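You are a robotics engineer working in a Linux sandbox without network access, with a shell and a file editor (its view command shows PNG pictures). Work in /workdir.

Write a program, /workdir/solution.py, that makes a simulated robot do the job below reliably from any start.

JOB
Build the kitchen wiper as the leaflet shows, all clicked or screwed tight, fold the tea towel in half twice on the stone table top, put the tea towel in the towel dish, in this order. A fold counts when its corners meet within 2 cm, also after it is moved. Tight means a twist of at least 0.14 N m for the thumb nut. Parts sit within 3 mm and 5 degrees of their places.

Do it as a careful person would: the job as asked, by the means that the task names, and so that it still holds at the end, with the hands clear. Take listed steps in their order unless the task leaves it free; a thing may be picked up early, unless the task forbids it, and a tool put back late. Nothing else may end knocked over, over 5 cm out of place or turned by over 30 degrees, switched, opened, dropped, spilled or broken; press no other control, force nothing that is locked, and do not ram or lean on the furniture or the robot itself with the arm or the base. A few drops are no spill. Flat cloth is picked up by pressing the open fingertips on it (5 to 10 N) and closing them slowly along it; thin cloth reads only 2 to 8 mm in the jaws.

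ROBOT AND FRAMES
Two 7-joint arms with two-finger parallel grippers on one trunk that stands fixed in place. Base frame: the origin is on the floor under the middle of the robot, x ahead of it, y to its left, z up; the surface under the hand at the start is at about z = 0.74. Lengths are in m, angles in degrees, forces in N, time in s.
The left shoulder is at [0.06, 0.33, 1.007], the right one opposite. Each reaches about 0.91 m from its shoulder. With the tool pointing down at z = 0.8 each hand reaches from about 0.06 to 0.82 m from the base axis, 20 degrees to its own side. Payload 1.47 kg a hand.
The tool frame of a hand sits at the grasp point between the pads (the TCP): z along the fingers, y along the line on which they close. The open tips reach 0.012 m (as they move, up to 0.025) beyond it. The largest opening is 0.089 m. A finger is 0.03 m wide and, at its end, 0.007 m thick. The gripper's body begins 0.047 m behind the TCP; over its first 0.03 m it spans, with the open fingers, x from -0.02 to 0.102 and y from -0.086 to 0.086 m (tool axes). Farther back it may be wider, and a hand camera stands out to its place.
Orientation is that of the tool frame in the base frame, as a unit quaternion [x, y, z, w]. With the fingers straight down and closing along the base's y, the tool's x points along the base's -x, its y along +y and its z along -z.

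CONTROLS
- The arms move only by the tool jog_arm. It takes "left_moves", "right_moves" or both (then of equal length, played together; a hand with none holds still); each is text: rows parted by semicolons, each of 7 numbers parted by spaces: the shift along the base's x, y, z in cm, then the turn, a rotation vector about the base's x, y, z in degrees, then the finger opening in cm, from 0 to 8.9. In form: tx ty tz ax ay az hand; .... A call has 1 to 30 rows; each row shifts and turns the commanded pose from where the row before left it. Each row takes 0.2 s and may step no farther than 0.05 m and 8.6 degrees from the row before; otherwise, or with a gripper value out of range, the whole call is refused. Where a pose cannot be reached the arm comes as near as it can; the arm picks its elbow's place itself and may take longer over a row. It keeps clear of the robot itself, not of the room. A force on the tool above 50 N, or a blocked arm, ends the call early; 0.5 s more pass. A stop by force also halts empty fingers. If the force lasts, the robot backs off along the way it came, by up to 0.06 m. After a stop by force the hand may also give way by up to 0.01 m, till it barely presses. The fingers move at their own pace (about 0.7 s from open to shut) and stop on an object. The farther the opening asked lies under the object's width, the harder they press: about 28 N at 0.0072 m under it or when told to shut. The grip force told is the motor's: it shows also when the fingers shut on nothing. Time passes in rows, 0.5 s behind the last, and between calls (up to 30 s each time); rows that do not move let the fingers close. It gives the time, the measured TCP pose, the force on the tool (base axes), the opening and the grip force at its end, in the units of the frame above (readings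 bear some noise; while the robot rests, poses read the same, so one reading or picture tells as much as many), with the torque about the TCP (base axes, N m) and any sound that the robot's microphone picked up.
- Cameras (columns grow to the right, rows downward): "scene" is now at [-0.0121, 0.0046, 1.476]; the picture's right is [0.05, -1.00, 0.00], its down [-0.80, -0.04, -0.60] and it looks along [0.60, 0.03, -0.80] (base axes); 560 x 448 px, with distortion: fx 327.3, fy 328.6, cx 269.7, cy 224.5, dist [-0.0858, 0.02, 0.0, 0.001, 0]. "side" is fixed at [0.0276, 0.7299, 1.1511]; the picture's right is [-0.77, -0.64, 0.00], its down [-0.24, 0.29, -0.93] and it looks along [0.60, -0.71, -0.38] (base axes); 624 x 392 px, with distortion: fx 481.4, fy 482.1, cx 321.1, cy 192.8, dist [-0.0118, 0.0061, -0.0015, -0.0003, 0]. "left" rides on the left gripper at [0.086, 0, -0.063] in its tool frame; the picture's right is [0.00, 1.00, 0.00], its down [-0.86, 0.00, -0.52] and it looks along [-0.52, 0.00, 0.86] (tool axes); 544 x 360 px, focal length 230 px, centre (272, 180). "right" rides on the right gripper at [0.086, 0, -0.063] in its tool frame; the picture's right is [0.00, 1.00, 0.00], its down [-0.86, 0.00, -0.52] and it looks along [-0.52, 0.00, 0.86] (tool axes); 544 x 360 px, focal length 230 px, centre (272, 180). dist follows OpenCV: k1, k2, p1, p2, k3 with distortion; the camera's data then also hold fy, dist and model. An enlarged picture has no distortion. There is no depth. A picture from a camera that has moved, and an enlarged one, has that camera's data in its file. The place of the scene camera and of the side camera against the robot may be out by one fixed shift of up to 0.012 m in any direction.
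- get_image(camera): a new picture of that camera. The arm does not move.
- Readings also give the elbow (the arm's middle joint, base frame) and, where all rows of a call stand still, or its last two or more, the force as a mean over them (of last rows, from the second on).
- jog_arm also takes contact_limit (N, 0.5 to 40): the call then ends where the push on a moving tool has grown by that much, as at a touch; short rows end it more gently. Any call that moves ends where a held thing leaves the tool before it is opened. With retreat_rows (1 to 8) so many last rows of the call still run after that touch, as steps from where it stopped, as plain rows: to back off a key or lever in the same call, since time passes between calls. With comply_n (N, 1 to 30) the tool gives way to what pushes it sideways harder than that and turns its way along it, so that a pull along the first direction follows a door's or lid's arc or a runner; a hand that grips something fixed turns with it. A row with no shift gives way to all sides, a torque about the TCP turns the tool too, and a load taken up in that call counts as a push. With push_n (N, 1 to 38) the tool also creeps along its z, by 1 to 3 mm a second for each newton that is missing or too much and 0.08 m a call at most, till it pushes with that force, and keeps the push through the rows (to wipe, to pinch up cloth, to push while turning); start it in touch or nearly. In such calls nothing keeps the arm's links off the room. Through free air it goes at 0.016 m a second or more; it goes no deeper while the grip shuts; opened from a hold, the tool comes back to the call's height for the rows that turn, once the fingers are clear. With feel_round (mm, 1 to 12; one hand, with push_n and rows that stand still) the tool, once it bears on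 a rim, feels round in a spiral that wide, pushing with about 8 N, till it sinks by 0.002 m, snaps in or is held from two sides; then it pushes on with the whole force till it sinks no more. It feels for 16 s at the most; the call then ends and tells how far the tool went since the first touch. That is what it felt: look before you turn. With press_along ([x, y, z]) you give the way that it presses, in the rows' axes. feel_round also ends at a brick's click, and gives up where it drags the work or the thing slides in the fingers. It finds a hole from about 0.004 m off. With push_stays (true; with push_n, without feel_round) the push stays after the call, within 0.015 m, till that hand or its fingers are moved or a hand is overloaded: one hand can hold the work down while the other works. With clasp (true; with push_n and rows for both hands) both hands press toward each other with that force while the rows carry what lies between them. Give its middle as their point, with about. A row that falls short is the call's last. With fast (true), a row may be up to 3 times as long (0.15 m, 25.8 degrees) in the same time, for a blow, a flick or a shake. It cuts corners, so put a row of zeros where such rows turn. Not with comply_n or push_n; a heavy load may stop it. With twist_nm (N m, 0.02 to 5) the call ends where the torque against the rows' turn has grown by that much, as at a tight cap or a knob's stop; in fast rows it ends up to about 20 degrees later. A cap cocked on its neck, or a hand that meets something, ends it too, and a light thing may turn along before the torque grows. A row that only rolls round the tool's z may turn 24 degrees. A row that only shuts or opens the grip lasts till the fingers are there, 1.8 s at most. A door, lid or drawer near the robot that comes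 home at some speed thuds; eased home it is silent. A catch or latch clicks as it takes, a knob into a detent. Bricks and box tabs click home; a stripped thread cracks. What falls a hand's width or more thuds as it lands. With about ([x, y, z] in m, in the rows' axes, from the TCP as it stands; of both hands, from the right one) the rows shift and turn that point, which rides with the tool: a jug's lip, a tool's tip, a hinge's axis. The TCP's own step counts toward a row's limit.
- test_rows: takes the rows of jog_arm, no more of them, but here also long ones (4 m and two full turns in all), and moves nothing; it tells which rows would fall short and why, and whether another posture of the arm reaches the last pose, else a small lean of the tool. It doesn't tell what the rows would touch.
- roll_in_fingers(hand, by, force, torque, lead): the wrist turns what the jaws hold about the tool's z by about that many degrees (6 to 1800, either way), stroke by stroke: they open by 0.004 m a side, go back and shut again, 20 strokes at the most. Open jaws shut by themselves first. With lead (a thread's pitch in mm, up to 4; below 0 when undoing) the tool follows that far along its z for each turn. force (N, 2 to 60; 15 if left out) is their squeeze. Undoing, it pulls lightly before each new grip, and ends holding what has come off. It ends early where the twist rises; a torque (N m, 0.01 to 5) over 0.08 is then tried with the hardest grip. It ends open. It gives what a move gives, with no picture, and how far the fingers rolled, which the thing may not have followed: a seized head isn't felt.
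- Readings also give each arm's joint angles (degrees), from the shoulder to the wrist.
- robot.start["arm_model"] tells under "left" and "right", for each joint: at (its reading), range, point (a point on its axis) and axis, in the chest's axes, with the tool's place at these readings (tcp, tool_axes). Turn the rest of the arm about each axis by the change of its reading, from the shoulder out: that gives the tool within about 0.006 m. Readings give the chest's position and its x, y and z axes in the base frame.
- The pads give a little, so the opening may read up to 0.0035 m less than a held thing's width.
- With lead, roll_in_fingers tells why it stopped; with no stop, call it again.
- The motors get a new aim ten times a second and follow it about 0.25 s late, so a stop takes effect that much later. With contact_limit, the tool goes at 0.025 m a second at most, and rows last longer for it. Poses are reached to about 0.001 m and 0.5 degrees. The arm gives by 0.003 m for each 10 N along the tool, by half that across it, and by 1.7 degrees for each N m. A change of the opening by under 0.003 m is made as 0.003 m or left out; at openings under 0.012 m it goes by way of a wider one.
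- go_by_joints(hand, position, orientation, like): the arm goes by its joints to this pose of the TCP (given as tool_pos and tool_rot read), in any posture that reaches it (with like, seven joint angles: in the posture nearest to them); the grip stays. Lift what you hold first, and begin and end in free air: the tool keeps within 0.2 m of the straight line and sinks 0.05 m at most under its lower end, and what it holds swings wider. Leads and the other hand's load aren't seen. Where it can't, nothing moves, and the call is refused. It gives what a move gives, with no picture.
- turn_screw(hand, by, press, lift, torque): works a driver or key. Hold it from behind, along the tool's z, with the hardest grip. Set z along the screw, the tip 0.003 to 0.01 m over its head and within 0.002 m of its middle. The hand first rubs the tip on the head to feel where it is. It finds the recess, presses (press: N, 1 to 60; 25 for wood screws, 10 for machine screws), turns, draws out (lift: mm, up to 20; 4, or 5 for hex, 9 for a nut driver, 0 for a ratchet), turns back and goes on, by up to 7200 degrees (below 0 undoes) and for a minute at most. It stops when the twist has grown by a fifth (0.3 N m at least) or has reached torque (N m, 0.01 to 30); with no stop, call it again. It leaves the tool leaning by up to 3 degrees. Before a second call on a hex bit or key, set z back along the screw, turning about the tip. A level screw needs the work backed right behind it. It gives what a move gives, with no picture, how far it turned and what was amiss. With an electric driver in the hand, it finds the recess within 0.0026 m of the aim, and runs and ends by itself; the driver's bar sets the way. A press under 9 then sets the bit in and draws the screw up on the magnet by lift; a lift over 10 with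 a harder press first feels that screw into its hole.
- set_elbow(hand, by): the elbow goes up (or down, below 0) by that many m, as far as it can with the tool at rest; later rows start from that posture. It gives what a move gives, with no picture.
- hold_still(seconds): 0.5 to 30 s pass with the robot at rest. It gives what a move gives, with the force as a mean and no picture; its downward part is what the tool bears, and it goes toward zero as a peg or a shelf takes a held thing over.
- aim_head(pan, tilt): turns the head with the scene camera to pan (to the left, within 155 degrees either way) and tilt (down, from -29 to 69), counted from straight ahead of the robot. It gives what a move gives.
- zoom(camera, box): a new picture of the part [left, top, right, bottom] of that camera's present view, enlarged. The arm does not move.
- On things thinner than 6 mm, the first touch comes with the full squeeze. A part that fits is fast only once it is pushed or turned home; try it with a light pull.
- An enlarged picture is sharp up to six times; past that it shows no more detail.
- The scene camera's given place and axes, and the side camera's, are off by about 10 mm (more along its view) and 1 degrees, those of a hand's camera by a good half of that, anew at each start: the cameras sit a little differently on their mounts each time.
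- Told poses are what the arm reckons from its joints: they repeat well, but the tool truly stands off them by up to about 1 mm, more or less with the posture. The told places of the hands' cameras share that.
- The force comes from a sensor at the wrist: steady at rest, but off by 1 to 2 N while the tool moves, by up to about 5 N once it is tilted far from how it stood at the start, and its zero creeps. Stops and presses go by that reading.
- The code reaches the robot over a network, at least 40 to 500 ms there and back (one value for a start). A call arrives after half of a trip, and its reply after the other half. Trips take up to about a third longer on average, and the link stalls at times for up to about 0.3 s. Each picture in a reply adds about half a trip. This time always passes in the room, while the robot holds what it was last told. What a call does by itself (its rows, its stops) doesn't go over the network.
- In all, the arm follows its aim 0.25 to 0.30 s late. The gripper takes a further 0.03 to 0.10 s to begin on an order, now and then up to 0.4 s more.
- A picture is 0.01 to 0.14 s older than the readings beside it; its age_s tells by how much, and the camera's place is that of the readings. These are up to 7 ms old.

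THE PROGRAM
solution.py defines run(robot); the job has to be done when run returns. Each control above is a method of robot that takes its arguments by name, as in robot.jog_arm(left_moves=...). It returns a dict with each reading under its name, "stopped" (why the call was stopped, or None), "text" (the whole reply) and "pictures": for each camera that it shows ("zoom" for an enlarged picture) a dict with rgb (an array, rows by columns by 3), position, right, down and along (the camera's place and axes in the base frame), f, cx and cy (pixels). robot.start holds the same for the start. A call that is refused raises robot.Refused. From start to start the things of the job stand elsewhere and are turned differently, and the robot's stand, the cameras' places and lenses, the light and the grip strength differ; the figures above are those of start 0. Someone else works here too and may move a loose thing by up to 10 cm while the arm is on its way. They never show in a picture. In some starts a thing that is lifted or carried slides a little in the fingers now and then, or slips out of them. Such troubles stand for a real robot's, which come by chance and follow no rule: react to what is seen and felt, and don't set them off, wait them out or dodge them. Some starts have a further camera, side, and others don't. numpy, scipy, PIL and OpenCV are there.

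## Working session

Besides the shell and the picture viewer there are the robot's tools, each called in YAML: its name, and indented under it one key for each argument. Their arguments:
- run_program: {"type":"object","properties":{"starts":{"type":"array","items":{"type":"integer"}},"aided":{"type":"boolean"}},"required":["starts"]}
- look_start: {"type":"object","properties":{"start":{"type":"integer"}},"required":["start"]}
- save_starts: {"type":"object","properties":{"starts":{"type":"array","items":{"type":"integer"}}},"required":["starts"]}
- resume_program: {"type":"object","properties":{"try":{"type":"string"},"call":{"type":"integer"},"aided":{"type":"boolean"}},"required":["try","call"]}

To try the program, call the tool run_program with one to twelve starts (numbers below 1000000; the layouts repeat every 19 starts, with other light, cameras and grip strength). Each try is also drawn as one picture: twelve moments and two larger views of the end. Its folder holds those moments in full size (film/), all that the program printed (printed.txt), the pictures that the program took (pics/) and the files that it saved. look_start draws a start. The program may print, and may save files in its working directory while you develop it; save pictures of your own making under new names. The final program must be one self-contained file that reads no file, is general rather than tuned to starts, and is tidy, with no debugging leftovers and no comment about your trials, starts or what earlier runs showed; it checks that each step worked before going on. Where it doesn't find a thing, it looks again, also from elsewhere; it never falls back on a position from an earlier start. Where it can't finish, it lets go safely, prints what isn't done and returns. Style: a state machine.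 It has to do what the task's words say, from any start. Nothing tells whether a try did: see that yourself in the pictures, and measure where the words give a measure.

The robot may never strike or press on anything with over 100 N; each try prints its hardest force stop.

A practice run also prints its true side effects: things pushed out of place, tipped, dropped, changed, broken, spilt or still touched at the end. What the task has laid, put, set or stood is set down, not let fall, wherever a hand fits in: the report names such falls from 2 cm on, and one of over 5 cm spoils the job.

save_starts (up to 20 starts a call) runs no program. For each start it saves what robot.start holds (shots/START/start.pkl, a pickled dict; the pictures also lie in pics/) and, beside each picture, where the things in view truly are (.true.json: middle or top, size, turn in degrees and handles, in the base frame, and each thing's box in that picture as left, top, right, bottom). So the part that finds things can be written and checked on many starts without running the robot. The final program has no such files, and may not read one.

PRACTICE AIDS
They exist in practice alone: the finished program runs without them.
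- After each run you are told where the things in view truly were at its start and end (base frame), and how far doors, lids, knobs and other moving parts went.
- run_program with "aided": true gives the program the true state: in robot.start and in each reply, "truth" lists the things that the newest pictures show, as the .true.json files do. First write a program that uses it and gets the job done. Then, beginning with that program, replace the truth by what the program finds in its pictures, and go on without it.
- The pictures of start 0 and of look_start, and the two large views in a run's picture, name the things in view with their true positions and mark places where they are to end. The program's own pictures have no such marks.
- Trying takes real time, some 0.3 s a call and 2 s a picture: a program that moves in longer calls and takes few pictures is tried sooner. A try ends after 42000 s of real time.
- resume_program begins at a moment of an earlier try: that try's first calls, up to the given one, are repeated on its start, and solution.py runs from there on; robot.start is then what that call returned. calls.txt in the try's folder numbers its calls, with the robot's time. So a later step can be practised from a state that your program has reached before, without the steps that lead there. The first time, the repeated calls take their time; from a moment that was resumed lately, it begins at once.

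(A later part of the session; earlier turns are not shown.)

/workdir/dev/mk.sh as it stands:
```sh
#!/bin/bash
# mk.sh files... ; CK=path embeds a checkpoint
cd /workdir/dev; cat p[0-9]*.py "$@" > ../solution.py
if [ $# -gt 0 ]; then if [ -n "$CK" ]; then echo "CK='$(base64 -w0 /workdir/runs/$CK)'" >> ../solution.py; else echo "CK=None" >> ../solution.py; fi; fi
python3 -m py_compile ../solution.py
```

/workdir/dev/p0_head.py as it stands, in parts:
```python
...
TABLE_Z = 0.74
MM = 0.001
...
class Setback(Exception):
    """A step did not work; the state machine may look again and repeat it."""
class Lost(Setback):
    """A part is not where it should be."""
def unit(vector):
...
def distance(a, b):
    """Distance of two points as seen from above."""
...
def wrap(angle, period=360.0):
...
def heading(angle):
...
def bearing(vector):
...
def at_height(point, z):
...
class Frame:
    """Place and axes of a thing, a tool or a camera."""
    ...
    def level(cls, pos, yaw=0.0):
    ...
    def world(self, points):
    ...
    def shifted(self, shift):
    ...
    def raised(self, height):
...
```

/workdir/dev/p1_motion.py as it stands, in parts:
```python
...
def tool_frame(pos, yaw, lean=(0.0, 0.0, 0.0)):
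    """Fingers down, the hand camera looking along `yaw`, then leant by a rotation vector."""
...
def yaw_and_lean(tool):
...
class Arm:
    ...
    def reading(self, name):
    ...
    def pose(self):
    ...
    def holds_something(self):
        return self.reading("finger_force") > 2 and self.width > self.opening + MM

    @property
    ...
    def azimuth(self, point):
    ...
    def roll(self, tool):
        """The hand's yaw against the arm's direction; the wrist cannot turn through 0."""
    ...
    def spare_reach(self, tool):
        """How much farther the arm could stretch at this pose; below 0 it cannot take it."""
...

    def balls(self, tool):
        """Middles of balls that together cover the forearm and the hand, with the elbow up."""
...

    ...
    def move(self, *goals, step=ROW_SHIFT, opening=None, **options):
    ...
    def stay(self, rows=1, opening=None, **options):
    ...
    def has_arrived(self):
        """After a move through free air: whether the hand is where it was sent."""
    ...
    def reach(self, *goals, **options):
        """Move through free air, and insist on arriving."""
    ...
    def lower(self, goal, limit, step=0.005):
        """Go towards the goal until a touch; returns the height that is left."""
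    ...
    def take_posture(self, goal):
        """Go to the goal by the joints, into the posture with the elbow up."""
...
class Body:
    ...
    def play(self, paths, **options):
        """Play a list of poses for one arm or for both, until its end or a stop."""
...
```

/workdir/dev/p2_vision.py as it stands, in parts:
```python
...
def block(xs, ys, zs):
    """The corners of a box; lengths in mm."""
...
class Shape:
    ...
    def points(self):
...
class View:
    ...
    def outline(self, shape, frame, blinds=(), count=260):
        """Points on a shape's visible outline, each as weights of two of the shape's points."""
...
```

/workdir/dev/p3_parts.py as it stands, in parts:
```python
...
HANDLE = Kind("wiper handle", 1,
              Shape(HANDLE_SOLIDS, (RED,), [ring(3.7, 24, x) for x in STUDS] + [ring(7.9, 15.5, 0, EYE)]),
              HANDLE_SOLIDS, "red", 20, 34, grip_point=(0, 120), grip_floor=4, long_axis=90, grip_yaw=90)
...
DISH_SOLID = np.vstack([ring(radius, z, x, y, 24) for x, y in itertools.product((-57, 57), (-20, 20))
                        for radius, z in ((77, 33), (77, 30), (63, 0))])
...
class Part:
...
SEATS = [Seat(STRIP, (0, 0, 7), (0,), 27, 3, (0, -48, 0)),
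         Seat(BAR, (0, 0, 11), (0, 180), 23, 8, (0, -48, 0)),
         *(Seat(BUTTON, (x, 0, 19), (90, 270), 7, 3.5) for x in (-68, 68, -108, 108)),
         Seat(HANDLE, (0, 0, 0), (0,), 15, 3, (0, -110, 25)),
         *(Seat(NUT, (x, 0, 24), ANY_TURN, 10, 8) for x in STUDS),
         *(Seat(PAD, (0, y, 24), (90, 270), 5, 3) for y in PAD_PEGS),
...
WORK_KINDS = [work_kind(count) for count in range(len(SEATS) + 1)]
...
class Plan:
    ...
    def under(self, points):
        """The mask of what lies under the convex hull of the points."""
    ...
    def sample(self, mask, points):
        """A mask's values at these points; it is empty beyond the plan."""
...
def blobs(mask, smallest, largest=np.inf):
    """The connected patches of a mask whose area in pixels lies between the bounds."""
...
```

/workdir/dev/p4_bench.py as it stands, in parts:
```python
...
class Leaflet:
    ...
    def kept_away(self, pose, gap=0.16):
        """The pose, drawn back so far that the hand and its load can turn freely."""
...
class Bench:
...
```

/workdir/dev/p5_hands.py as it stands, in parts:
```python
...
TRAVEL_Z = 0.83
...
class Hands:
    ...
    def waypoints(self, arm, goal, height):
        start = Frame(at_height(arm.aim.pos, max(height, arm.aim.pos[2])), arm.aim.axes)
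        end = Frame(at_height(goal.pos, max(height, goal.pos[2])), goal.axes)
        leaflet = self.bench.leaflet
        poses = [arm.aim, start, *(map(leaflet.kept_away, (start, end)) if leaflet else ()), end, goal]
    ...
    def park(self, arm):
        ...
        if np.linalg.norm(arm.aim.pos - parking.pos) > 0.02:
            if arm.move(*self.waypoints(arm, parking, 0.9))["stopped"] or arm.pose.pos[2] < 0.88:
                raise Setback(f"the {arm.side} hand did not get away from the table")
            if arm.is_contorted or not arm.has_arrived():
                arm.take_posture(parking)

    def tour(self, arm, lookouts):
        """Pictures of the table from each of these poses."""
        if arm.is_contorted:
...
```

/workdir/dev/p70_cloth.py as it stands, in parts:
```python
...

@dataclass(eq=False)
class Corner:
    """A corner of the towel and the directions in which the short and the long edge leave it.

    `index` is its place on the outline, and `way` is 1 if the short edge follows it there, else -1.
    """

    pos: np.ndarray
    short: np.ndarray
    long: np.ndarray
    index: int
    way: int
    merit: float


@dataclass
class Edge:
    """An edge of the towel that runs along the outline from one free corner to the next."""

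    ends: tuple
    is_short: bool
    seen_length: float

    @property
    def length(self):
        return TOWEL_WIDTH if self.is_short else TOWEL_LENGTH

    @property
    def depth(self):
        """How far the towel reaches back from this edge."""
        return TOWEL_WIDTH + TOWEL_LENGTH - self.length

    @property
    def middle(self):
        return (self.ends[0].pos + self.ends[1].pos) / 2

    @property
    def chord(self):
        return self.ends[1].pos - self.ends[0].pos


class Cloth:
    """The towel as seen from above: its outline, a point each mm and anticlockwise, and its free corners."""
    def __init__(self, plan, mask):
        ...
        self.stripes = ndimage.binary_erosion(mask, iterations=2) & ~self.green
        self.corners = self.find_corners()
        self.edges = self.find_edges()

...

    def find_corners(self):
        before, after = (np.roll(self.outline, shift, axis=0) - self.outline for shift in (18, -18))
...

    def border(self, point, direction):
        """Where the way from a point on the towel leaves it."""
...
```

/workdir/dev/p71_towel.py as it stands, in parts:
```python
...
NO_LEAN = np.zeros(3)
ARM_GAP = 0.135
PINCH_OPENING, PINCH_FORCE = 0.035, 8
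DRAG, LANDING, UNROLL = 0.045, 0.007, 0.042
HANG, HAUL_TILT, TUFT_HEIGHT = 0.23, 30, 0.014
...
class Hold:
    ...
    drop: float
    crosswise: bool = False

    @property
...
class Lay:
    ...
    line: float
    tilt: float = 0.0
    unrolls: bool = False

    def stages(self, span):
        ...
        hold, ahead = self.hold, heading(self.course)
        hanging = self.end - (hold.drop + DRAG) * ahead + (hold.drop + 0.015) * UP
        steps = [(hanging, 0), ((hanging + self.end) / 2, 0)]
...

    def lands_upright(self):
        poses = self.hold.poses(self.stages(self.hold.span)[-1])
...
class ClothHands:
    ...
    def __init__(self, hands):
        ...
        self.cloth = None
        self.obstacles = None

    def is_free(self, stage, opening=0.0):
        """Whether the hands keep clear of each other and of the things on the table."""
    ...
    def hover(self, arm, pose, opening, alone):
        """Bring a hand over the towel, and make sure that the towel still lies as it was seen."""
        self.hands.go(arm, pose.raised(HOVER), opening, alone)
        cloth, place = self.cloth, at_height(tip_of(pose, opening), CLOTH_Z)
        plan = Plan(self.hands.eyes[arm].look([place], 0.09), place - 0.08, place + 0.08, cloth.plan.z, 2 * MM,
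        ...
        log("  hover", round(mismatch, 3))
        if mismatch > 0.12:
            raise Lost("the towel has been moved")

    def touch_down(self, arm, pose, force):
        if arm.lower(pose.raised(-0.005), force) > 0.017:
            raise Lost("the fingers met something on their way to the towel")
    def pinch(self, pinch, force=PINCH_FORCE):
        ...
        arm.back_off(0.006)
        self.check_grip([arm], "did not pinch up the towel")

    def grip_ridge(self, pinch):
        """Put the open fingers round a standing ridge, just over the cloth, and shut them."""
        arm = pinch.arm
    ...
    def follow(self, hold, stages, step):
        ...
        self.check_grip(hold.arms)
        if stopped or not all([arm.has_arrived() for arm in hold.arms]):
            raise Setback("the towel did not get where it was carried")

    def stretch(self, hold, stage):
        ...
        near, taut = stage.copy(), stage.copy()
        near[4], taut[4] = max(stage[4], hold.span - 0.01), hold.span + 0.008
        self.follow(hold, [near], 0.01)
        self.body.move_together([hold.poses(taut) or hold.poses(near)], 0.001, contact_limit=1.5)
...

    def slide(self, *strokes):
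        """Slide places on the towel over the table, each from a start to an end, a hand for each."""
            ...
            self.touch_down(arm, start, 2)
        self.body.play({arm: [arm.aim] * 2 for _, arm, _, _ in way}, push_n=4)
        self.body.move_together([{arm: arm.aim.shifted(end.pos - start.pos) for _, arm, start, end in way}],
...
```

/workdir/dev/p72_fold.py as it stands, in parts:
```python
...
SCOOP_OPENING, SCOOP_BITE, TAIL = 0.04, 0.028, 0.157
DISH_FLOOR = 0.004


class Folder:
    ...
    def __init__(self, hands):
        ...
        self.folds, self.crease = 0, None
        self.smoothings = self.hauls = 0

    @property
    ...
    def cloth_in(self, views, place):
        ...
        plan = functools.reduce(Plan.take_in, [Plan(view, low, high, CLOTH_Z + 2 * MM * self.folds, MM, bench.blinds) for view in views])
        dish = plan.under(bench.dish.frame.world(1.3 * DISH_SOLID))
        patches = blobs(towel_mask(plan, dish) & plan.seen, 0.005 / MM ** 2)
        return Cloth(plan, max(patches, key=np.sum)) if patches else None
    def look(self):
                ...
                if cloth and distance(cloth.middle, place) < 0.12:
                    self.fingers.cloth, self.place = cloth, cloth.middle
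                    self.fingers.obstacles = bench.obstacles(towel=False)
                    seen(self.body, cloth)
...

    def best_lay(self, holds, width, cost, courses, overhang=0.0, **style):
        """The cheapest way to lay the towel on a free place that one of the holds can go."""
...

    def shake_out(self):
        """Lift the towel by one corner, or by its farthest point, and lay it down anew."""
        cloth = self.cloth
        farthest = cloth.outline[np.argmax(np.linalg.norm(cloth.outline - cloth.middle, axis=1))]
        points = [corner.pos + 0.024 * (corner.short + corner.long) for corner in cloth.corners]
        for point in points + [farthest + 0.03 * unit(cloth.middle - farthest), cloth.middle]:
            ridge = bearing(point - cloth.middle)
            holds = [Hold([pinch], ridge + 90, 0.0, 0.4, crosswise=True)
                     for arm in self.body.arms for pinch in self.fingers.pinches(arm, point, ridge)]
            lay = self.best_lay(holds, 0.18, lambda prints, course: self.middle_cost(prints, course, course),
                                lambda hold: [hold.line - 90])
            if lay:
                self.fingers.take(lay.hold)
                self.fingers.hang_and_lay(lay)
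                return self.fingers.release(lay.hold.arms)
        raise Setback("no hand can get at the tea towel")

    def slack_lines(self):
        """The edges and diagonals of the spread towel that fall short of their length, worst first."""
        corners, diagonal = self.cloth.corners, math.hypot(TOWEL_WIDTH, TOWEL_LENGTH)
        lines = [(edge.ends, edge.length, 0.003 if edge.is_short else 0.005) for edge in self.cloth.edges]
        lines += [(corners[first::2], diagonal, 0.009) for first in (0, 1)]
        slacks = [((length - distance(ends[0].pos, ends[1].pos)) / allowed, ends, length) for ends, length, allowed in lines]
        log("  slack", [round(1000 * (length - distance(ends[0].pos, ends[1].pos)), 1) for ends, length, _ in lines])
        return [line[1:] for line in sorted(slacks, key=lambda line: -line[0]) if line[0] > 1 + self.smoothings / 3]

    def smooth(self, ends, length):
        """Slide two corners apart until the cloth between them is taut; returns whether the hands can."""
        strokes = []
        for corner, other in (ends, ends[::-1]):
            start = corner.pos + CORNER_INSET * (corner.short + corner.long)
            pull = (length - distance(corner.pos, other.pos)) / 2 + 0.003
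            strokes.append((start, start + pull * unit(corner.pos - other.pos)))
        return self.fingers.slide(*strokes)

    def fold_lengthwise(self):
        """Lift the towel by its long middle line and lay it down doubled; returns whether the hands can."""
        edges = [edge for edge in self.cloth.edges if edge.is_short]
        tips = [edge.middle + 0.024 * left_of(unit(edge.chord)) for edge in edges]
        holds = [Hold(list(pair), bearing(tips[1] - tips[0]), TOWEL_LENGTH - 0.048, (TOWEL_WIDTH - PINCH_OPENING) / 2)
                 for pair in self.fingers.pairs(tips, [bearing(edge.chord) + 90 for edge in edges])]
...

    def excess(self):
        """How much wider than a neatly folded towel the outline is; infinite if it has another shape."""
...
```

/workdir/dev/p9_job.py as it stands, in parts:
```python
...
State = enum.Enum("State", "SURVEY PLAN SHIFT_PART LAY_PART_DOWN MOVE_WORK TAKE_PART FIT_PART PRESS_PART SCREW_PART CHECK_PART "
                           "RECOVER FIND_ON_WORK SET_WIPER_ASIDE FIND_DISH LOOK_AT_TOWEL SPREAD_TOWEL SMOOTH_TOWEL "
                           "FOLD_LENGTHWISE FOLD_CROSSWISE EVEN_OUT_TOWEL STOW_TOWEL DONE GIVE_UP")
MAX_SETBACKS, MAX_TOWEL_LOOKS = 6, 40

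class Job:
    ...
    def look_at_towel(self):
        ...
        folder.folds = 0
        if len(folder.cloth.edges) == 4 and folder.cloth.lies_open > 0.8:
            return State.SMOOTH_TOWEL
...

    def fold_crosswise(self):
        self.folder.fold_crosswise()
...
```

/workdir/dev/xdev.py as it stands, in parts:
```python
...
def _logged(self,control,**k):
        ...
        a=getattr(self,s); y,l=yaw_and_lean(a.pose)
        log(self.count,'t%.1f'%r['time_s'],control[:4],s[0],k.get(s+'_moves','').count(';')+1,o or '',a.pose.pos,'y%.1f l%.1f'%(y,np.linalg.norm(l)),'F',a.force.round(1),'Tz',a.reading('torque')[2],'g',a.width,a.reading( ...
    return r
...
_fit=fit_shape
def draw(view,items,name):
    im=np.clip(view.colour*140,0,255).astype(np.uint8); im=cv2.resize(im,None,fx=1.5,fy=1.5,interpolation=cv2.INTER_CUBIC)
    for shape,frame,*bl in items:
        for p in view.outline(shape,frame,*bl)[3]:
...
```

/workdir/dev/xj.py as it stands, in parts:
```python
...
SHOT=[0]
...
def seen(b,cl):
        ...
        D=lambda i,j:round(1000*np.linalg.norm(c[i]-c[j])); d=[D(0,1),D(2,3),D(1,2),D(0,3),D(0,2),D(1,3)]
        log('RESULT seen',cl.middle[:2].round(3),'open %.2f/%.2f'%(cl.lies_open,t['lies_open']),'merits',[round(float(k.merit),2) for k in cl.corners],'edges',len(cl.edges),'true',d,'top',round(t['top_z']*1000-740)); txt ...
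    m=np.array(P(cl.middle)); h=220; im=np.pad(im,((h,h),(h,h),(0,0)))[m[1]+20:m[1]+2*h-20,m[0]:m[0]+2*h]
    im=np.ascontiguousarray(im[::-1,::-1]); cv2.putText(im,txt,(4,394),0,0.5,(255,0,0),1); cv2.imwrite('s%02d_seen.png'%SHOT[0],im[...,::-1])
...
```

```bash
cd /workdir/dev; mkdir -p old4; cp p*.py xj.py old4/; cat sub.py; cat > /tmp/e.py <<'E'
from sub import *
# ---- motion / hands
sub('p1_motion.py','self.width > self.opening + MM\n','self.width > self.opening + 0.5 * MM\n')
sub('p1_motion.py','''    def balls(self, tool):''','''    def within_reach(self, tool):
        """The pose, drawn towards the shoulder as far as it lies beyond the arm's reach."""
        spare = self.spare_reach(tool)
        return tool.shifted(1.3 * spare * heading(self.azimuth(tool.pos))) if -1 < spare < 0 else tool

    def balls(self, tool):''')
sub('p5_hands.py','''        start = Frame(at_height(arm.aim.pos, max(height, arm.aim.pos[2])), arm.aim.axes)
        end = Frame(at_height(goal.pos, max(height, goal.pos[2])), goal.axes)
''','''        start, end = (arm.within_reach(pose.raised(max(0.0, height - pose.pos[2]))) for pose in (arm.aim, goal))
''')
sub('p5_hands.py','''            if arm.move(*self.waypoints(arm, parking, 0.9))["stopped"] or arm.pose.pos[2] < 0.88:
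                raise Setback(f"the {arm.side} hand did not get away from the table")
            if arm.is_contorted or not arm.has_arrived():
                arm.take_posture(parking)
''','''            arm.move(*self.waypoints(arm, parking, 0.9))
        arrived = arm.has_arrived() and np.linalg.norm(arm.aim.pos - parking.pos) <= 0.02
        if arm.pose.pos[2] < TRAVEL_Z + 0.005:
            raise Setback(f"the {arm.side} hand did not get away from the table")
        if arm.is_contorted or not arrived:
            arm.take_posture(parking)
''')

# ---- cloth vision
between('p70_cloth.py','@dataclass(eq=False)\nclass Corner:','class Cloth:','''@dataclass(eq=False)
class Corner:
    """A bend in the towel's outline, and the directions in which the outline goes on and back from it.

    `index` is its place on the outline. `merit` tells how much it looks like one of the cloth's own
    corners, and `way` is 1 if the short edge of such a corner follows it on the outline, else -1.
    """

    pos: np.ndarray
    onward: np.ndarray
    backward: np.ndarray
    index: int
    way: int
    merit: float = 0.0

    def inside(self, inset):
        return self.pos + inset * (self.onward + self.backward)


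@dataclass
class Edge:
    """A stretch of the outline between two bends, taken for an edge of the cloth or a part of one."""

    ends: tuple
    is_short: bool
    seen_length: float

    @property
    def length(self):
        return TOWEL_WIDTH if self.is_short else TOWEL_LENGTH

    @property
    def depth(self):
        """How far the towel hangs down from this stretch."""
        return math.hypot(TOWEL_WIDTH + TOWEL_LENGTH - self.length, max(0.0, self.length - self.seen_length))

    @property
    def merit(self):
        share = self.seen_length / self.length
        return min(share, 1 / share) * (0.4 + sum(math.sqrt(corner.merit) for corner in self.ends))


''')
sub('p70_cloth.py','''        self.corners = self.find_corners()
''','''        self.bends = self.find_bends()
        self.corners = [bend for bend in self.bends if bend.merit]
''')
between('p70_cloth.py','    def find_corners(self):','    def border(self','''    def length_between(self, first, last):
        count = (last - first) % len(self.outline)
        way = self.outline[np.linspace(first, first + count, count // 20 + 2).astype(int) % len(self.outline)]
        return np.linalg.norm(np.diff(way, axis=0), axis=1).sum()

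    def nearest(self, point):
        """The place on the outline that is nearest to a point."""
        return np.argmin(np.linalg.norm(self.outline - point, axis=1))

    def find_bends(self):
        before, after = (np.roll(self.outline, shift, axis=0) - self.outline for shift in (18, -18))
        angles = np.degrees(np.arctan2(np.cross(after, before)[:, 2], (after * before).sum(axis=1))) % 360
        outer = (angles < 140) & (angles == ndimage.minimum_filter1d(angles, 41, mode="wrap"))
        inner = (angles > 215) & (angles == ndimage.maximum_filter1d(angles, 41, mode="wrap"))
        bends = [max((self.corner_at(index, way) for way in (1, -1)), key=lambda corner: corner.merit)
                 for index in np.flatnonzero(outer | inner)]
        return [bend if bend.merit > 0.3 and angles[bend.index] < 128 else replace(bend, pos=self.outline[bend.index], merit=0.0)
                for bend in bends]

    def corner_at(self, index, way):
        """A real corner is square, sharp and green, and has a stripe a little way from its short edge."""
        short_point, short, short_stray = fitted_line(self.along(index, 6 * way, 42 * way))
        long_point, long, long_stray = fitted_line(self.along(index, -6 * way, -42 * way))
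        skew = abs(short @ long)
        pos = crossing(short_point, short, long_point, long) if skew < 0.8 else self.outline[index]
        grid = pos + np.arange(6, 40)[:, None, None] * MM * short + np.arange(4, 52)[:, None] * MM * long
        green = self.plan.sample(self.green, grid[:, :18]).mean()
        stripe = self.plan.sample(self.stripes, grid[:, 22:]).mean(axis=0).max()
        blunt = max(0.0, distance(pos, self.outline[self.nearest(pos)]) - 0.004)
        flaws = (skew / 0.65) ** 2 + (short_stray ** 2 + long_stray ** 2 + blunt ** 2) / 0.003 ** 2
        return Corner(pos, *(short, long)[::way], index, way, green ** 2 * stripe * math.exp(-flaws))

    def find_edges(self):
        """The stretches from each real corner to the next one, and the smooth stretches between bends."""
        edges = {}
        for bends in (self.bends, self.corners):
            for first, second in zip(bends, bends[1:] + bends[:1]):
                is_short = first.way == 1 if first.merit > second.merit else second.merit > 0 and second.way == -1
                edge = Edge((first, second), is_short, self.length_between(first.index, second.index) + 0.004)
                whole = first.way != second.way and 0.6 < edge.seen_length / edge.length < 1.15
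                if edge.seen_length > 0.15 and (whole or bends is self.bends):
                    edges[edge.ends] = edge
        return list(edges.values())

    def rectangle(self):
        """The four corners of the spread towel. One that is turned in lies mirrored in the outline."""
        box, corners = self.box(0.0), []
        for back, pos, on in zip(np.roll(box, 1, axis=0), box, np.roll(box, -1, axis=0)):
            index, way = self.nearest(pos), 1 if distance(on, pos) < distance(back, pos) else -1
            missing = self.outline[index] - pos
            if missing @ unit(self.middle - pos) < 0.006:
                guess = Corner(pos, unit(on - pos), unit(back - pos), index, way, 0.1)
            else:
                guess = Corner(pos + 2 * missing, unit(on - pos), unit(back - pos), index, way)
            found = [corner for corner in self.corners if corner.way == way and distance(corner.pos, pos) < 0.12]
            corners.append(max([guess, *found], key=lambda corner: corner.merit))
        return corners

''')

# ---- cloth handling
sub('p71_towel.py','DRAG, LANDING, UNROLL = 0.045, 0.007, 0.042','LANDING, UNROLL = 0.007, 0.042')
sub('p71_towel.py','''    crosswise: bool = False
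''','''    slack: float = 0.0
    crosswise: bool = False
''')
sub('p71_towel.py','''    tilt: float = 0.0
    unrolls''','''    drag: float = 0.045
    tilt: float = 0.0
    unrolls''')
sub('p71_towel.py','(hold.drop + DRAG)','(hold.drop + self.drag)')
sub('p71_towel.py','''        self.obstacles = None
''','''        self.obstacles = None
        self.false_alarm = False
''')
sub('p71_towel.py','''        self.hands.go(arm, pose.raised(HOVER), opening, alone)
        cloth, place''','''        self.hands.go(arm, pose.raised(CLOTH_HOVER), opening, alone)
        cloth, place''')
sub('p71_towel.py','''        if mismatch > 0.12:
            raise Lost("the towel has been moved")

    def touch_down(self, arm, pose, force):
        if arm.lower(pose.raised(-0.005), force) > 0.017:''','''        if mismatch > 0.12 and not self.false_alarm:
            self.false_alarm = True
            raise Lost("the towel seems to have been moved")

    def touch_down(self, arm, pose, force, thickness=0.012):
        if arm.lower(pose.raised(-0.005), force) > thickness + 0.005:''')
sub('p71_towel.py','ARM_GAP = 0.135','ARM_GAP, CLOTH_HOVER = 0.135, 0.055')
import re
t=open('p71_towel.py').read(); t=re.sub(r'raised\(HOVER\)','raised(CLOTH_HOVER)',t); open('p71_towel.py','w').write(t)
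sub('p71_towel.py','''        self.check_grip([arm], "did not pinch up the towel")
''','''        self.check_grip([arm], "did not pinch up the towel")
        if arm.reading("finger_force") < 12:
            raise Setback(f"the {arm.side} hand does not hold the towel firmly")
''')
sub('p71_towel.py','''        near[4], taut[4] = max(stage[4], hold.span - 0.01), hold.span + 0.008
''','''        near[4], taut[4] = max(stage[4], hold.span - 0.01), hold.span + hold.slack + 0.008
''')
sub('p71_towel.py','''        if stopped or not all([arm.has_arrived() for arm in hold.arms]):
            raise Setback("the towel did not get where it was carried")
''','''        if stopped or any(np.linalg.norm(arm.pose.pos - arm.aim.pos) > 0.012 for arm in hold.arms):
            for arm in hold.arms:
                arm.aim = arm.pose
            raise Setback("the towel did not get where it was carried")
''')
between('p71_towel.py','    def slide(self, *strokes):','        self.body.play({arm: [arm.aim] * 2 for _, arm, _, _ in way}','''    def slide(self, *strokes, thickness=0.012):
        """Slide places on the towel over the table, each from a start to an end, a hand for each."""
        ways = [way for arms in (self.body.arms, self.body.arms[::-1])
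                for way in itertools.product(*(self.presses(arm, *stroke) for arm, stroke in zip(arms, strokes)))
                if arms_gap({arm: pose for _, arm, pose, _ in way}) > ARM_GAP + 0.02]
        if not ways or np.min(strokes, axis=(0, 1))[0] < self.bench.front + 0.005:
            return False
        way = min(ways, key=lambda way: sum(cost + 50 * distance(pose.pos, arm.shoulder) for cost, arm, pose, _ in way))
        for index, (_, arm, start, _) in enumerate(way):
            self.hover(arm, start, 0.0, alone=index == 0)
        for _, arm, start, _ in way:
            arm.reach(start.raised(thickness + 0.003))
            self.touch_down(arm, start, 2, thickness)
''')

# ---- folder
sub('p72_fold.py','''        self.smoothings = self.hauls = 0
''','''        self.tows = self.hauls = 0
        self.strokes = []
        self.chance = np.random.default_rng(0)
        self.spreadings = 0
''')
sub('p72_fold.py','''        dish = plan.under(bench.dish.frame.world(1.3 * DISH_SOLID))
        patches = blobs(towel_mask(plan, dish) & plan.seen''','''        dark = plan.under(bench.dish.frame.world(1.3 * DISH_SOLID))
        dark[:max(0, round((bench.front - low[0]) / MM))] = True
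        patches = blobs(towel_mask(plan, dark) & plan.seen''')
sub('p72_fold.py','''                    self.fingers.cloth, self.place = cloth, cloth.middle
''','''                    self.fingers.false_alarm &= distance(cloth.middle, place) < 0.004
                    self.fingers.cloth, self.place = cloth, cloth.middle
''')
between('p72_fold.py','    def best_lay(self','    def shake_out(self','''    def has_room(self, points, overhang=0.0):
        """For each row of points, whether cloth can lie on all of them."""
        bench, step = self.bench, 0.005
        free = np.ones((260, 400), bool)
        cell = lambda points: tuple(np.moveaxis(np.clip((points[..., :2] + (0, 1)) / step, 0, (259, 399)).astype(int), -1, 0))
        sheet = bench.leaflet.sheet(60, 45)
        free[cell(np.vstack([bench.obstacles(towel=False), sheet + 0.05 * bench.leaflet.foot.axes[:, 0]]))] = False
        free = ndimage.distance_transform_edt(free) > 0.03 / step
        return (free[cell(points)] & (points[..., 0] > bench.front - overhang) & (points[..., 1] < bench.left_end)).all(axis=-1)

    def best_lay(self, holds, width, best_course, sides, overhang=0.0, drags=(0.045,), **style):
        """The cheapest way to lay the towel on a free place that one of the holds can go.

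        `sides` are the courses that may be taken, counted from the line between the hands.
        """
        ends = np.stack(np.meshgrid(self.bench.front + np.arange(0.03, 0.5, 0.015), np.arange(-0.3, 0.3, 0.03),
                                    TABLE_Z + LANDING), axis=-1).reshape(-1, 3)
        kinds = [Lay(hold, np.zeros(3), hold.line + turn + side, hold.line + turn, **style)
                 for hold in holds for turn in range(-180, 180, 15) for side in sides]
        lays = []
        for kind in kinds:
            prints = kind.footprint(width) + ends[:, None]
            costs = (self.middle_cost(prints) + abs(kind.line - kind.hold.line) / 180 + sum(pinch.cost for pinch in kind.hold.pinches) / 3
                     + (0 if best_course is None else abs(wrap(kind.course - best_course)) / 30))
            usable = np.flatnonzero(self.has_room(prints, overhang) & kind.may_reach(ends))
            lays += [(costs[index] + rank / 2, replace(kind, end=ends[index], drag=drag))
                     for index in usable[np.argsort(costs[usable])][TRIED[TRIED < len(usable)]] for rank, drag in enumerate(drags)]
        for count, (_, lay) in enumerate(sorted(lays, key=lambda option: option[0])):
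            stages = lay.stages(lay.hold.span)
            if (all(self.fingers.is_passable(lay.hold.way(*part)) for part in (stages[-1:], stages[:1], stages, lay.lift))
                    and (lay.lands_upright() or not lay.unrolls)):
                log("  lay", lay.end, round(lay.course), round(lay.line - lay.hold.line), lay.drag, "tried", count)
                self.place = lay.footprint(width).mean(axis=0)
                return lay
        return None

    def middle_cost(self, prints):
        """How far each footprint is from where both hands reach it well."""
        middles = prints.mean(axis=1)
        farthest = np.maximum(prints[..., 0].max(axis=1) - 0.68, 0)
        nearest = np.maximum(max(0.33, self.bench.front + 0.03) - prints[..., 0].min(axis=1), 0)
        return np.hypot(middles[:, 0] - 0.52, middles[:, 1]) / 0.15 + farthest / 0.06 + nearest / 0.04

    def pinch_places(self, edge):
        """For both ends of an edge: the nearest place on the outline with room to pinch, the pinch's tip and its ridge."""
        cloth, places = self.cloth, []
        for corner, way in zip(edge.ends, (1, -1)):
            for inset in range(round(CORNER_INSET / MM) - 2, 65, 5):
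                index = (corner.index + way * inset) % len(cloth.outline)
                along = fitted_line(cloth.along(index, -12 * way, 25 * way))[1] * way
                frame = Frame.level(cloth.outline[index], bearing(along))
                if cloth.plan.sample(cloth.mask, frame.world(block((-11, 0, 11), (6, 30, 54), (0,)))).all():
                    break
            places.append((index, frame.world([0, FLAP, 0]), frame.yaw))
        return zip(*places)

    def spread(self, edge):
        """Hang the towel from the ends of an edge and lay it down flat; returns whether the hands can."""
        places, tips, ridges = self.pinch_places(edge)
        slack = np.clip(edge.length - edge.seen_length, 0.0, 0.025)
        holds = [Hold(list(pair), bearing(tips[1] - tips[0]), self.cloth.length_between(*places), edge.depth - FLAP - PINCH_OPENING / 2, slack)
                 for pair in self.fingers.pairs(tips, ridges)]
        lay = self.best_lay(holds, edge.seen_length, 0, [-90], 0.06, (0.09, 0.045), unrolls=True)
        if lay:
            self.tows = 0
            self.fingers.take(lay.hold)
            self.fingers.hang_and_lay(lay)
            self.fingers.unroll(lay)
        return bool(lay)

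    def tow(self, places):
        """Draw the whole towel to where it lies on the table and the hands reach these places on it well.

        Returns whether there was a better place and a hand that could.
        """
        cloth = self.cloth
        shifts = np.stack(np.meshgrid(np.arange(-0.2, 0.2, 0.01), np.arange(-0.3, 0.3, 0.02), 0.0), axis=-1).reshape(-1, 3)
        outlines = cloth.outline[::10] + shifts[:, None]
        reaches = np.array([[np.hypot(*(place + shifts - arm.shoulder)[:, :2].T) for place in places] for arm in self.body.arms])
        strains = np.maximum(abs(reaches - 0.5) - 0.15, 0)
        costs = (np.minimum(strains[0, 0] + strains[1, 1], strains[0, 1] + strains[1, 0])
                 + 0.3 * abs(np.mean(places, axis=0)[1] + shifts[:, 1]) + 0.2 * np.linalg.norm(shifts, axis=1)
                 + 5 * np.maximum(self.bench.front + 0.025 - outlines[..., 0].min(axis=1), 0) + ~self.has_room(outlines))
        shift = shifts[np.argmin(costs)]
        log("  tow", shift)
        if np.linalg.norm(shift) < 0.015 or self.tows >= 3:
            return False
        start = cloth.border(cloth.middle, unit(shift)) - (0.025 if cloth.lies_open > 0.7 else 0.04) * unit(shift)
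        self.tows, self.place = self.tows + 1, cloth.middle + shift
        return self.fingers.slide((start, start + shift), thickness=0.012 if cloth.lies_open > 0.8 else 0.04)

''')
between('p72_fold.py','    def shake_out(self','    def excess(self','''    def shake_out(self):
        """Lift the towel by one corner, or by a point that sticks out, and lay it down anew."""
        cloth = self.cloth
        bends = sorted(cloth.bends, key=lambda bend: -(bend.merit + distance(bend.pos, cloth.middle) / 0.2 + self.chance.random()))
        for point in [bend.pos + 0.034 * unit(cloth.middle - bend.pos) for bend in bends] + [cloth.middle]:
            ridge = bearing(point - cloth.middle)
            holds = [Hold([pinch], ridge + 90, 0.0, 0.4, crosswise=True)
                     for arm in self.body.arms for pinch in self.fingers.pinches(arm, point, ridge)]
            lay = self.best_lay(holds, 0.18, None, [-90])
            if lay:
                self.tows = 0
                self.fingers.take(lay.hold)
                self.fingers.hang_and_lay(lay)
                return self.fingers.release(lay.hold.arms)
        raise Setback("no hand can get at the tea towel")

    def open_up(self):
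        """Do the most promising thing to get the crumpled towel open; the longer it takes, the more is left to chance."""
        self.strokes.clear()
        self.spreadings += 1
        edges = sorted(self.cloth.edges, key=lambda edge: -edge.merit * (1 + self.chance.random() * (self.spreadings - 1) / 15))
        log("  edges", [(round(edge.merit, 2), edge.is_short, round(edge.seen_length, 3)) for edge in edges])
        for group in ([edge for edge in edges if edge.merit > 0.75 * edges[0].merit], edges):
            if any(map(self.spread, group)) or (group and self.tow(list(self.pinch_places(group[0]))[1])):
                return
        self.shake_out()

    def slack_lines(self, corners):
        """The edges and diagonals of the spread towel that fall short, worst first, and by how much."""
        lines = [(index, (index + 1) % 4, *((TOWEL_WIDTH, 0.003) if corner.way == 1 else (TOWEL_LENGTH, 0.005)))
                 for index, corner in enumerate(corners)]
        lines += [(index, index + 2, math.hypot(TOWEL_WIDTH, TOWEL_LENGTH), 0.009) for index in (0, 1)]
        slacks = [((first, second), length - distance(corners[first].pos, corners[second].pos), allowed)
                  for first, second, length, allowed in lines]
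        log("  slack", [round(1000 * slack, 1) for _, slack, _ in slacks], [round(float(corner.merit), 2) for corner in corners])
        lenience = 1 + min(len(self.strokes), 4) / 3
        return {ends: slack for ends, slack, allowed in sorted(slacks, key=lambda line: line[2] - line[1]) if slack > lenience * allowed}

    def tauten(self, corners, line, slacks):
        """Slide two corners apart until the cloth between them is taut; the one that lies farther in goes farther."""
        blames = np.array([0.004 + sum(slack for other, slack in slacks.items() if end in other and other != line) for end in line])
        strokes = []
        for (corner, other), share in zip(itertools.permutations([corners[end] for end in line]), blames / blames.sum()):
            start = corner.inside(CORNER_INSET if corner.merit else -0.005)
            strokes.append((start, start + (share * slacks[line] + 0.003) * unit(corner.pos - other.pos)))
        return self.fingers.slide(*strokes)

    def untuck(self, corner, other, slack):
        """Slide the cloth away from where it is tucked under, which rolls the tuck out."""
        if corner.merit:
            pull = slack * unit(other.pos - corner.pos)
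            start = corner.inside(0.025) + pull
        else:
            pull = corner.pos - self.cloth.outline[corner.index]
            start = corner.inside(0.018)
        return self.fingers.slide((start, start + 2 * pull + 0.015 * unit(pull)))

    def smooth(self):
        """Work on the worst flaw of the spread towel; returns whether it has one that the hands get at.

        A line that stays short when it is pulled has a tuck at one of its ends.
        """
        corners = self.cloth.rectangle()
        slacks = self.slack_lines(corners)
        last_place, last_slack = self.strokes[-1] if self.strokes else (None, np.inf)
        done = [place for place, _ in self.strokes]
        for line, slack in slacks.items():
            end, other = sorted(line, key=lambda end: (corners[end].merit > 0, done.count(end), corners[end].merit))
            stuck = line == last_place and slack > max(last_slack - 0.004, 0.012)
            if (stuck or not (corners[end].merit or end in done[-2:])) and self.untuck(corners[end], corners[other], slack):
                log("  untucked", end)
                self.strokes.append((end, slack))
                return True
            if self.tauten(corners, line, slacks):
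                log("  tautened", line)
                self.strokes.append((line, slack))
                return True
        return False

    def crease_places(self, inset):
        """The places on the spread towel's long middle line at this distance from its short edges, and the line's bearings."""
        corners = self.cloth.rectangle()
        chords = [(first.pos, second.pos) for first, second in zip(corners, corners[1:] + corners[:1]) if first.way == 1]
        return ([(first + second) / 2 + inset * left_of(unit(second - first)) for first, second in chords],
                [bearing(second - first) + 90 for first, second in chords])

    def fold_lengthwise(self):
        """Lift the towel by its long middle line and lay it down doubled; returns whether the hands can."""
        for inset in (0.024, 0.045):
            tips, ridges = self.crease_places(inset)
            holds = [Hold(list(pair), bearing(tips[1] - tips[0]), TOWEL_LENGTH - 2 * inset, (TOWEL_WIDTH - PINCH_OPENING) / 2)
                     for pair in self.fingers.pairs(tips, ridges)]
            lay = self.best_lay(holds, TOWEL_LENGTH, 180, [-90, 90], tilt=45)
            if lay:
                self.strokes.clear()
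                self.fingers.take(lay.hold)
                self.fingers.hang_and_lay(lay)
                self.fingers.release(lay.hold.arms)
                self.folds, self.crease = 1, lay.course
                return True
        return False

''')
sub('p72_fold.py','DISH_FLOOR = 0.004\n','DISH_FLOOR = 0.004\nTRIED = np.array([0, 1, 3, 6, 10, 16, 25, 40, 60, 90])\n')
sub('p71_towel.py','''    def lands_upright(self):''','''    def may_reach(self, ends):
        """For each place to end at, whether the hands' distances from their shoulders leave a chance."""
        hold, ahead, chance = self.hold, heading(self.course), np.ones(len(ends), bool)
        for arm, side in zip(hold.arms, (-1, 1)):
            tips = (ends + side * hold.span / 2 * heading(self.line) - arm.shoulder)[:, :2]
            for along, farthest in ((UNROLL * self.unrolls, 0.715 if self.unrolls else 0.85), (-hold.drop - self.drag, 0.88)):
                chance &= abs(np.linalg.norm(tips + along * ahead[:2], axis=1) - (farthest + NEAREST) / 2) < (farthest - NEAREST) / 2
        return chance

    def lands_upright(self):''')
between('p9_job.py','        if len(folder.cloth.edges) == 4','    def fold_crosswise(self','''        if folder.cloth.lies_open > (0.68 if folder.strokes else 0.8) and len(folder.strokes) < MAX_STROKES:
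            return State.SMOOTH_TOWEL
        return State.SPREAD_TOWEL

    def spread_towel(self):
        self.folder.open_up()
        return State.LOOK_AT_TOWEL

    def smooth_towel(self):
        folder = self.folder
        overhangs = folder.cloth.outline[:, 0].min() < self.bench.front - 0.005
        if (overhangs and folder.tow(folder.crease_places(0.024)[0])) or folder.smooth():
            return State.LOOK_AT_TOWEL
        return State.FOLD_LENGTHWISE if folder.lies_flat() else State.TOW_TOWEL

    def fold_lengthwise(self):
        return State.LOOK_AT_TOWEL if self.folder.fold_lengthwise() else State.TOW_TOWEL

    def tow_towel(self):
        folder = self.folder
        return State.LOOK_AT_TOWEL if folder.tow(folder.crease_places(0.024)[0]) else State.SPREAD_TOWEL

''')
sub('p72_fold.py','''    def crease_places(self, inset):''','''    def lies_flat(self):
        corners = self.cloth.rectangle()
        return all(corner.merit for corner in corners) and max(self.slack_lines(corners).values(), default=0.0) < 0.01

    def crease_places(self, inset):''')
sub('p9_job.py','SPREAD_TOWEL SMOOTH_TOWEL "','SPREAD_TOWEL SMOOTH_TOWEL TOW_TOWEL "')
sub('p9_job.py','MAX_SETBACKS, MAX_TOWEL_LOOKS = 6, 40','MAX_SETBACKS, MAX_STROKES, MAX_TOWEL_LOOKS = 6, 12, 70')
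sub('xj.py',"""    m=np.array(P(cl.middle)); h=220""","""    np.savez_compressed('s%02d_plan.npz'%SHOT[0],raw=np.clip(pl.raw*160,0,255).astype(np.uint8),colour=np.clip(pl.colour*160,0,255).astype(np.uint8),seen=pl.seen,mask=cl.mask,low=pl.low,z=pl.z,true=c if t else 0)
    for k in cl.bends: cv2.circle(im,P(k.pos),4,(255,128,0),1)
    m=np.array(P(cl.middle)); h=240""")
sub('xj.py',"(4,394)","(4,434)")
sub('xj.py',"'merits',[round(float(k.merit),2) for k in cl.corners]","'merits',[(round(float(k.merit),2),round(1000*distance(k.pos,cl.outline[cl.nearest(k.pos)]),1)) for k in cl.corners]")
sub('xdev.py',"a.reading('finger_force'),extra(r))","a.reading('finger_force'),'J%.0f/%.0f'%tuple(a.reading('joint angles')[0:3:2]),extra(r))")
sub('xdev.py',"def draw(view,items,name):\n","def draw(view,items,name):\n    if not DRAW: return\n")
E
PYTHONPATH=. python3 /tmp/e.py
cat > xk.py <<'E'
def _skip(self):
    """dev: throw the parts off the table instead of building"""
    b,H=self.bench,self.hands; b.parts.append(b.work); b.work=None
    todo=sorted(b.parts,key=lambda p:p.middle[0])
    for p in todo+todo:
        if not any(p is q for q in b.parts): continue
        try:
            g=self.builder.fetching_grasp(p); a=g.arm
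            H.go(a,g.tool.raised(HOVER),min(g.opening+0.006,0.089)); a.move(g.tool.raised(0.001),step=0.015); a.stay(opening=0.0)
            yaw=a.azimuth([0.2,0,0])+a.roll(g.tool) if p.kind.is_round else None
            if yaw is None:
                y0=yaw_and_lean(g.tool)[0]; long=p.frame.yaw+(90 if p.kind is HANDLE else 0)
                yaw=min((y0+wrap(90-long,180)+k for k in (0,180)),key=lambda y:abs(a.roll(tool_frame([0.2,0,0.85],y))-180))
            a.move(a.within_reach(a.aim.raised(0.09)),b.leaflet.kept_away(a.within_reach(a.aim.raised(0.09))),tool_frame([max(b.front-0.1,0.19),0.03,0.85],yaw)); a.stay(opening=0.06)
            b.parts=[q for q in b.parts if q is not p]
            if a.is_contorted or not a.has_arrived(): H.park(a)
        except Setback as e:
            log('skip',p.kind.name,e)
            for a in self.body.arms: H.get_clear(a); H.park(a)
    self.builder.step=len(SEATS); b.work=Part(WORK_KINDS[-1],Frame.level([b.front+0.2,b.left_end-0.22,TABLE_Z],0))
    self.wiper_is_aside=True
    return State.FIND_DISH
Job.plan=_skip
E
echo "SHOTS=False; DRAW=False; STOP=['fold_crosswise',0,False]; FIRST=None; MAX_TOWEL_LOOKS=14" > xo.py
./mk.sh xdev.py xj.py xk.py xo.py && grep -n "    def border" -A5 p70_cloth.py
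```

```text
def sub(f,*pairs):
    s=open(f).read()
    for a,b in pairs:
        assert a in s,(f,a)
        s=s.replace(a,b)
    open(f,'w').write(s)
def between(f,a,b,new):
    s=open(f).read(); i=s.index(a); j=s.index(b,i) if b else len(s)
    open(f,'w').write(s[:i]+new+s[j:])
124:    def border(self, point, direction):
125-        """Where the way from a point on the towel leaves it."""
126-        way = point + np.arange(0, 0.4, MM / 2)[:, None] * direction
127-        return way[np.argmin(self.plan.sample(self.mask, way))]
128-
129-    def box(self, side):Traceback (most recent call last):
  File "/tmp/e.py", line 3, in <module>
    sub('p1_motion.py','self.width > self.opening + MM\n','self.width > self.opening + 0.5 * MM\n')
    ~~~^^^^^^^^^^^^^^^^^^^^^^^^^^^^^^^^^^^^^^^^^^^^^^^^^^^^^^^^^^^^^^^^^^^^^^^^^^^^^^^^^^^^^^^^^^^^
  File "/workdir/dev/sub.py", line 3, in sub
    for a,b in pairs:
        ^^^
ValueError: too many values to unpack (expected 2)
```

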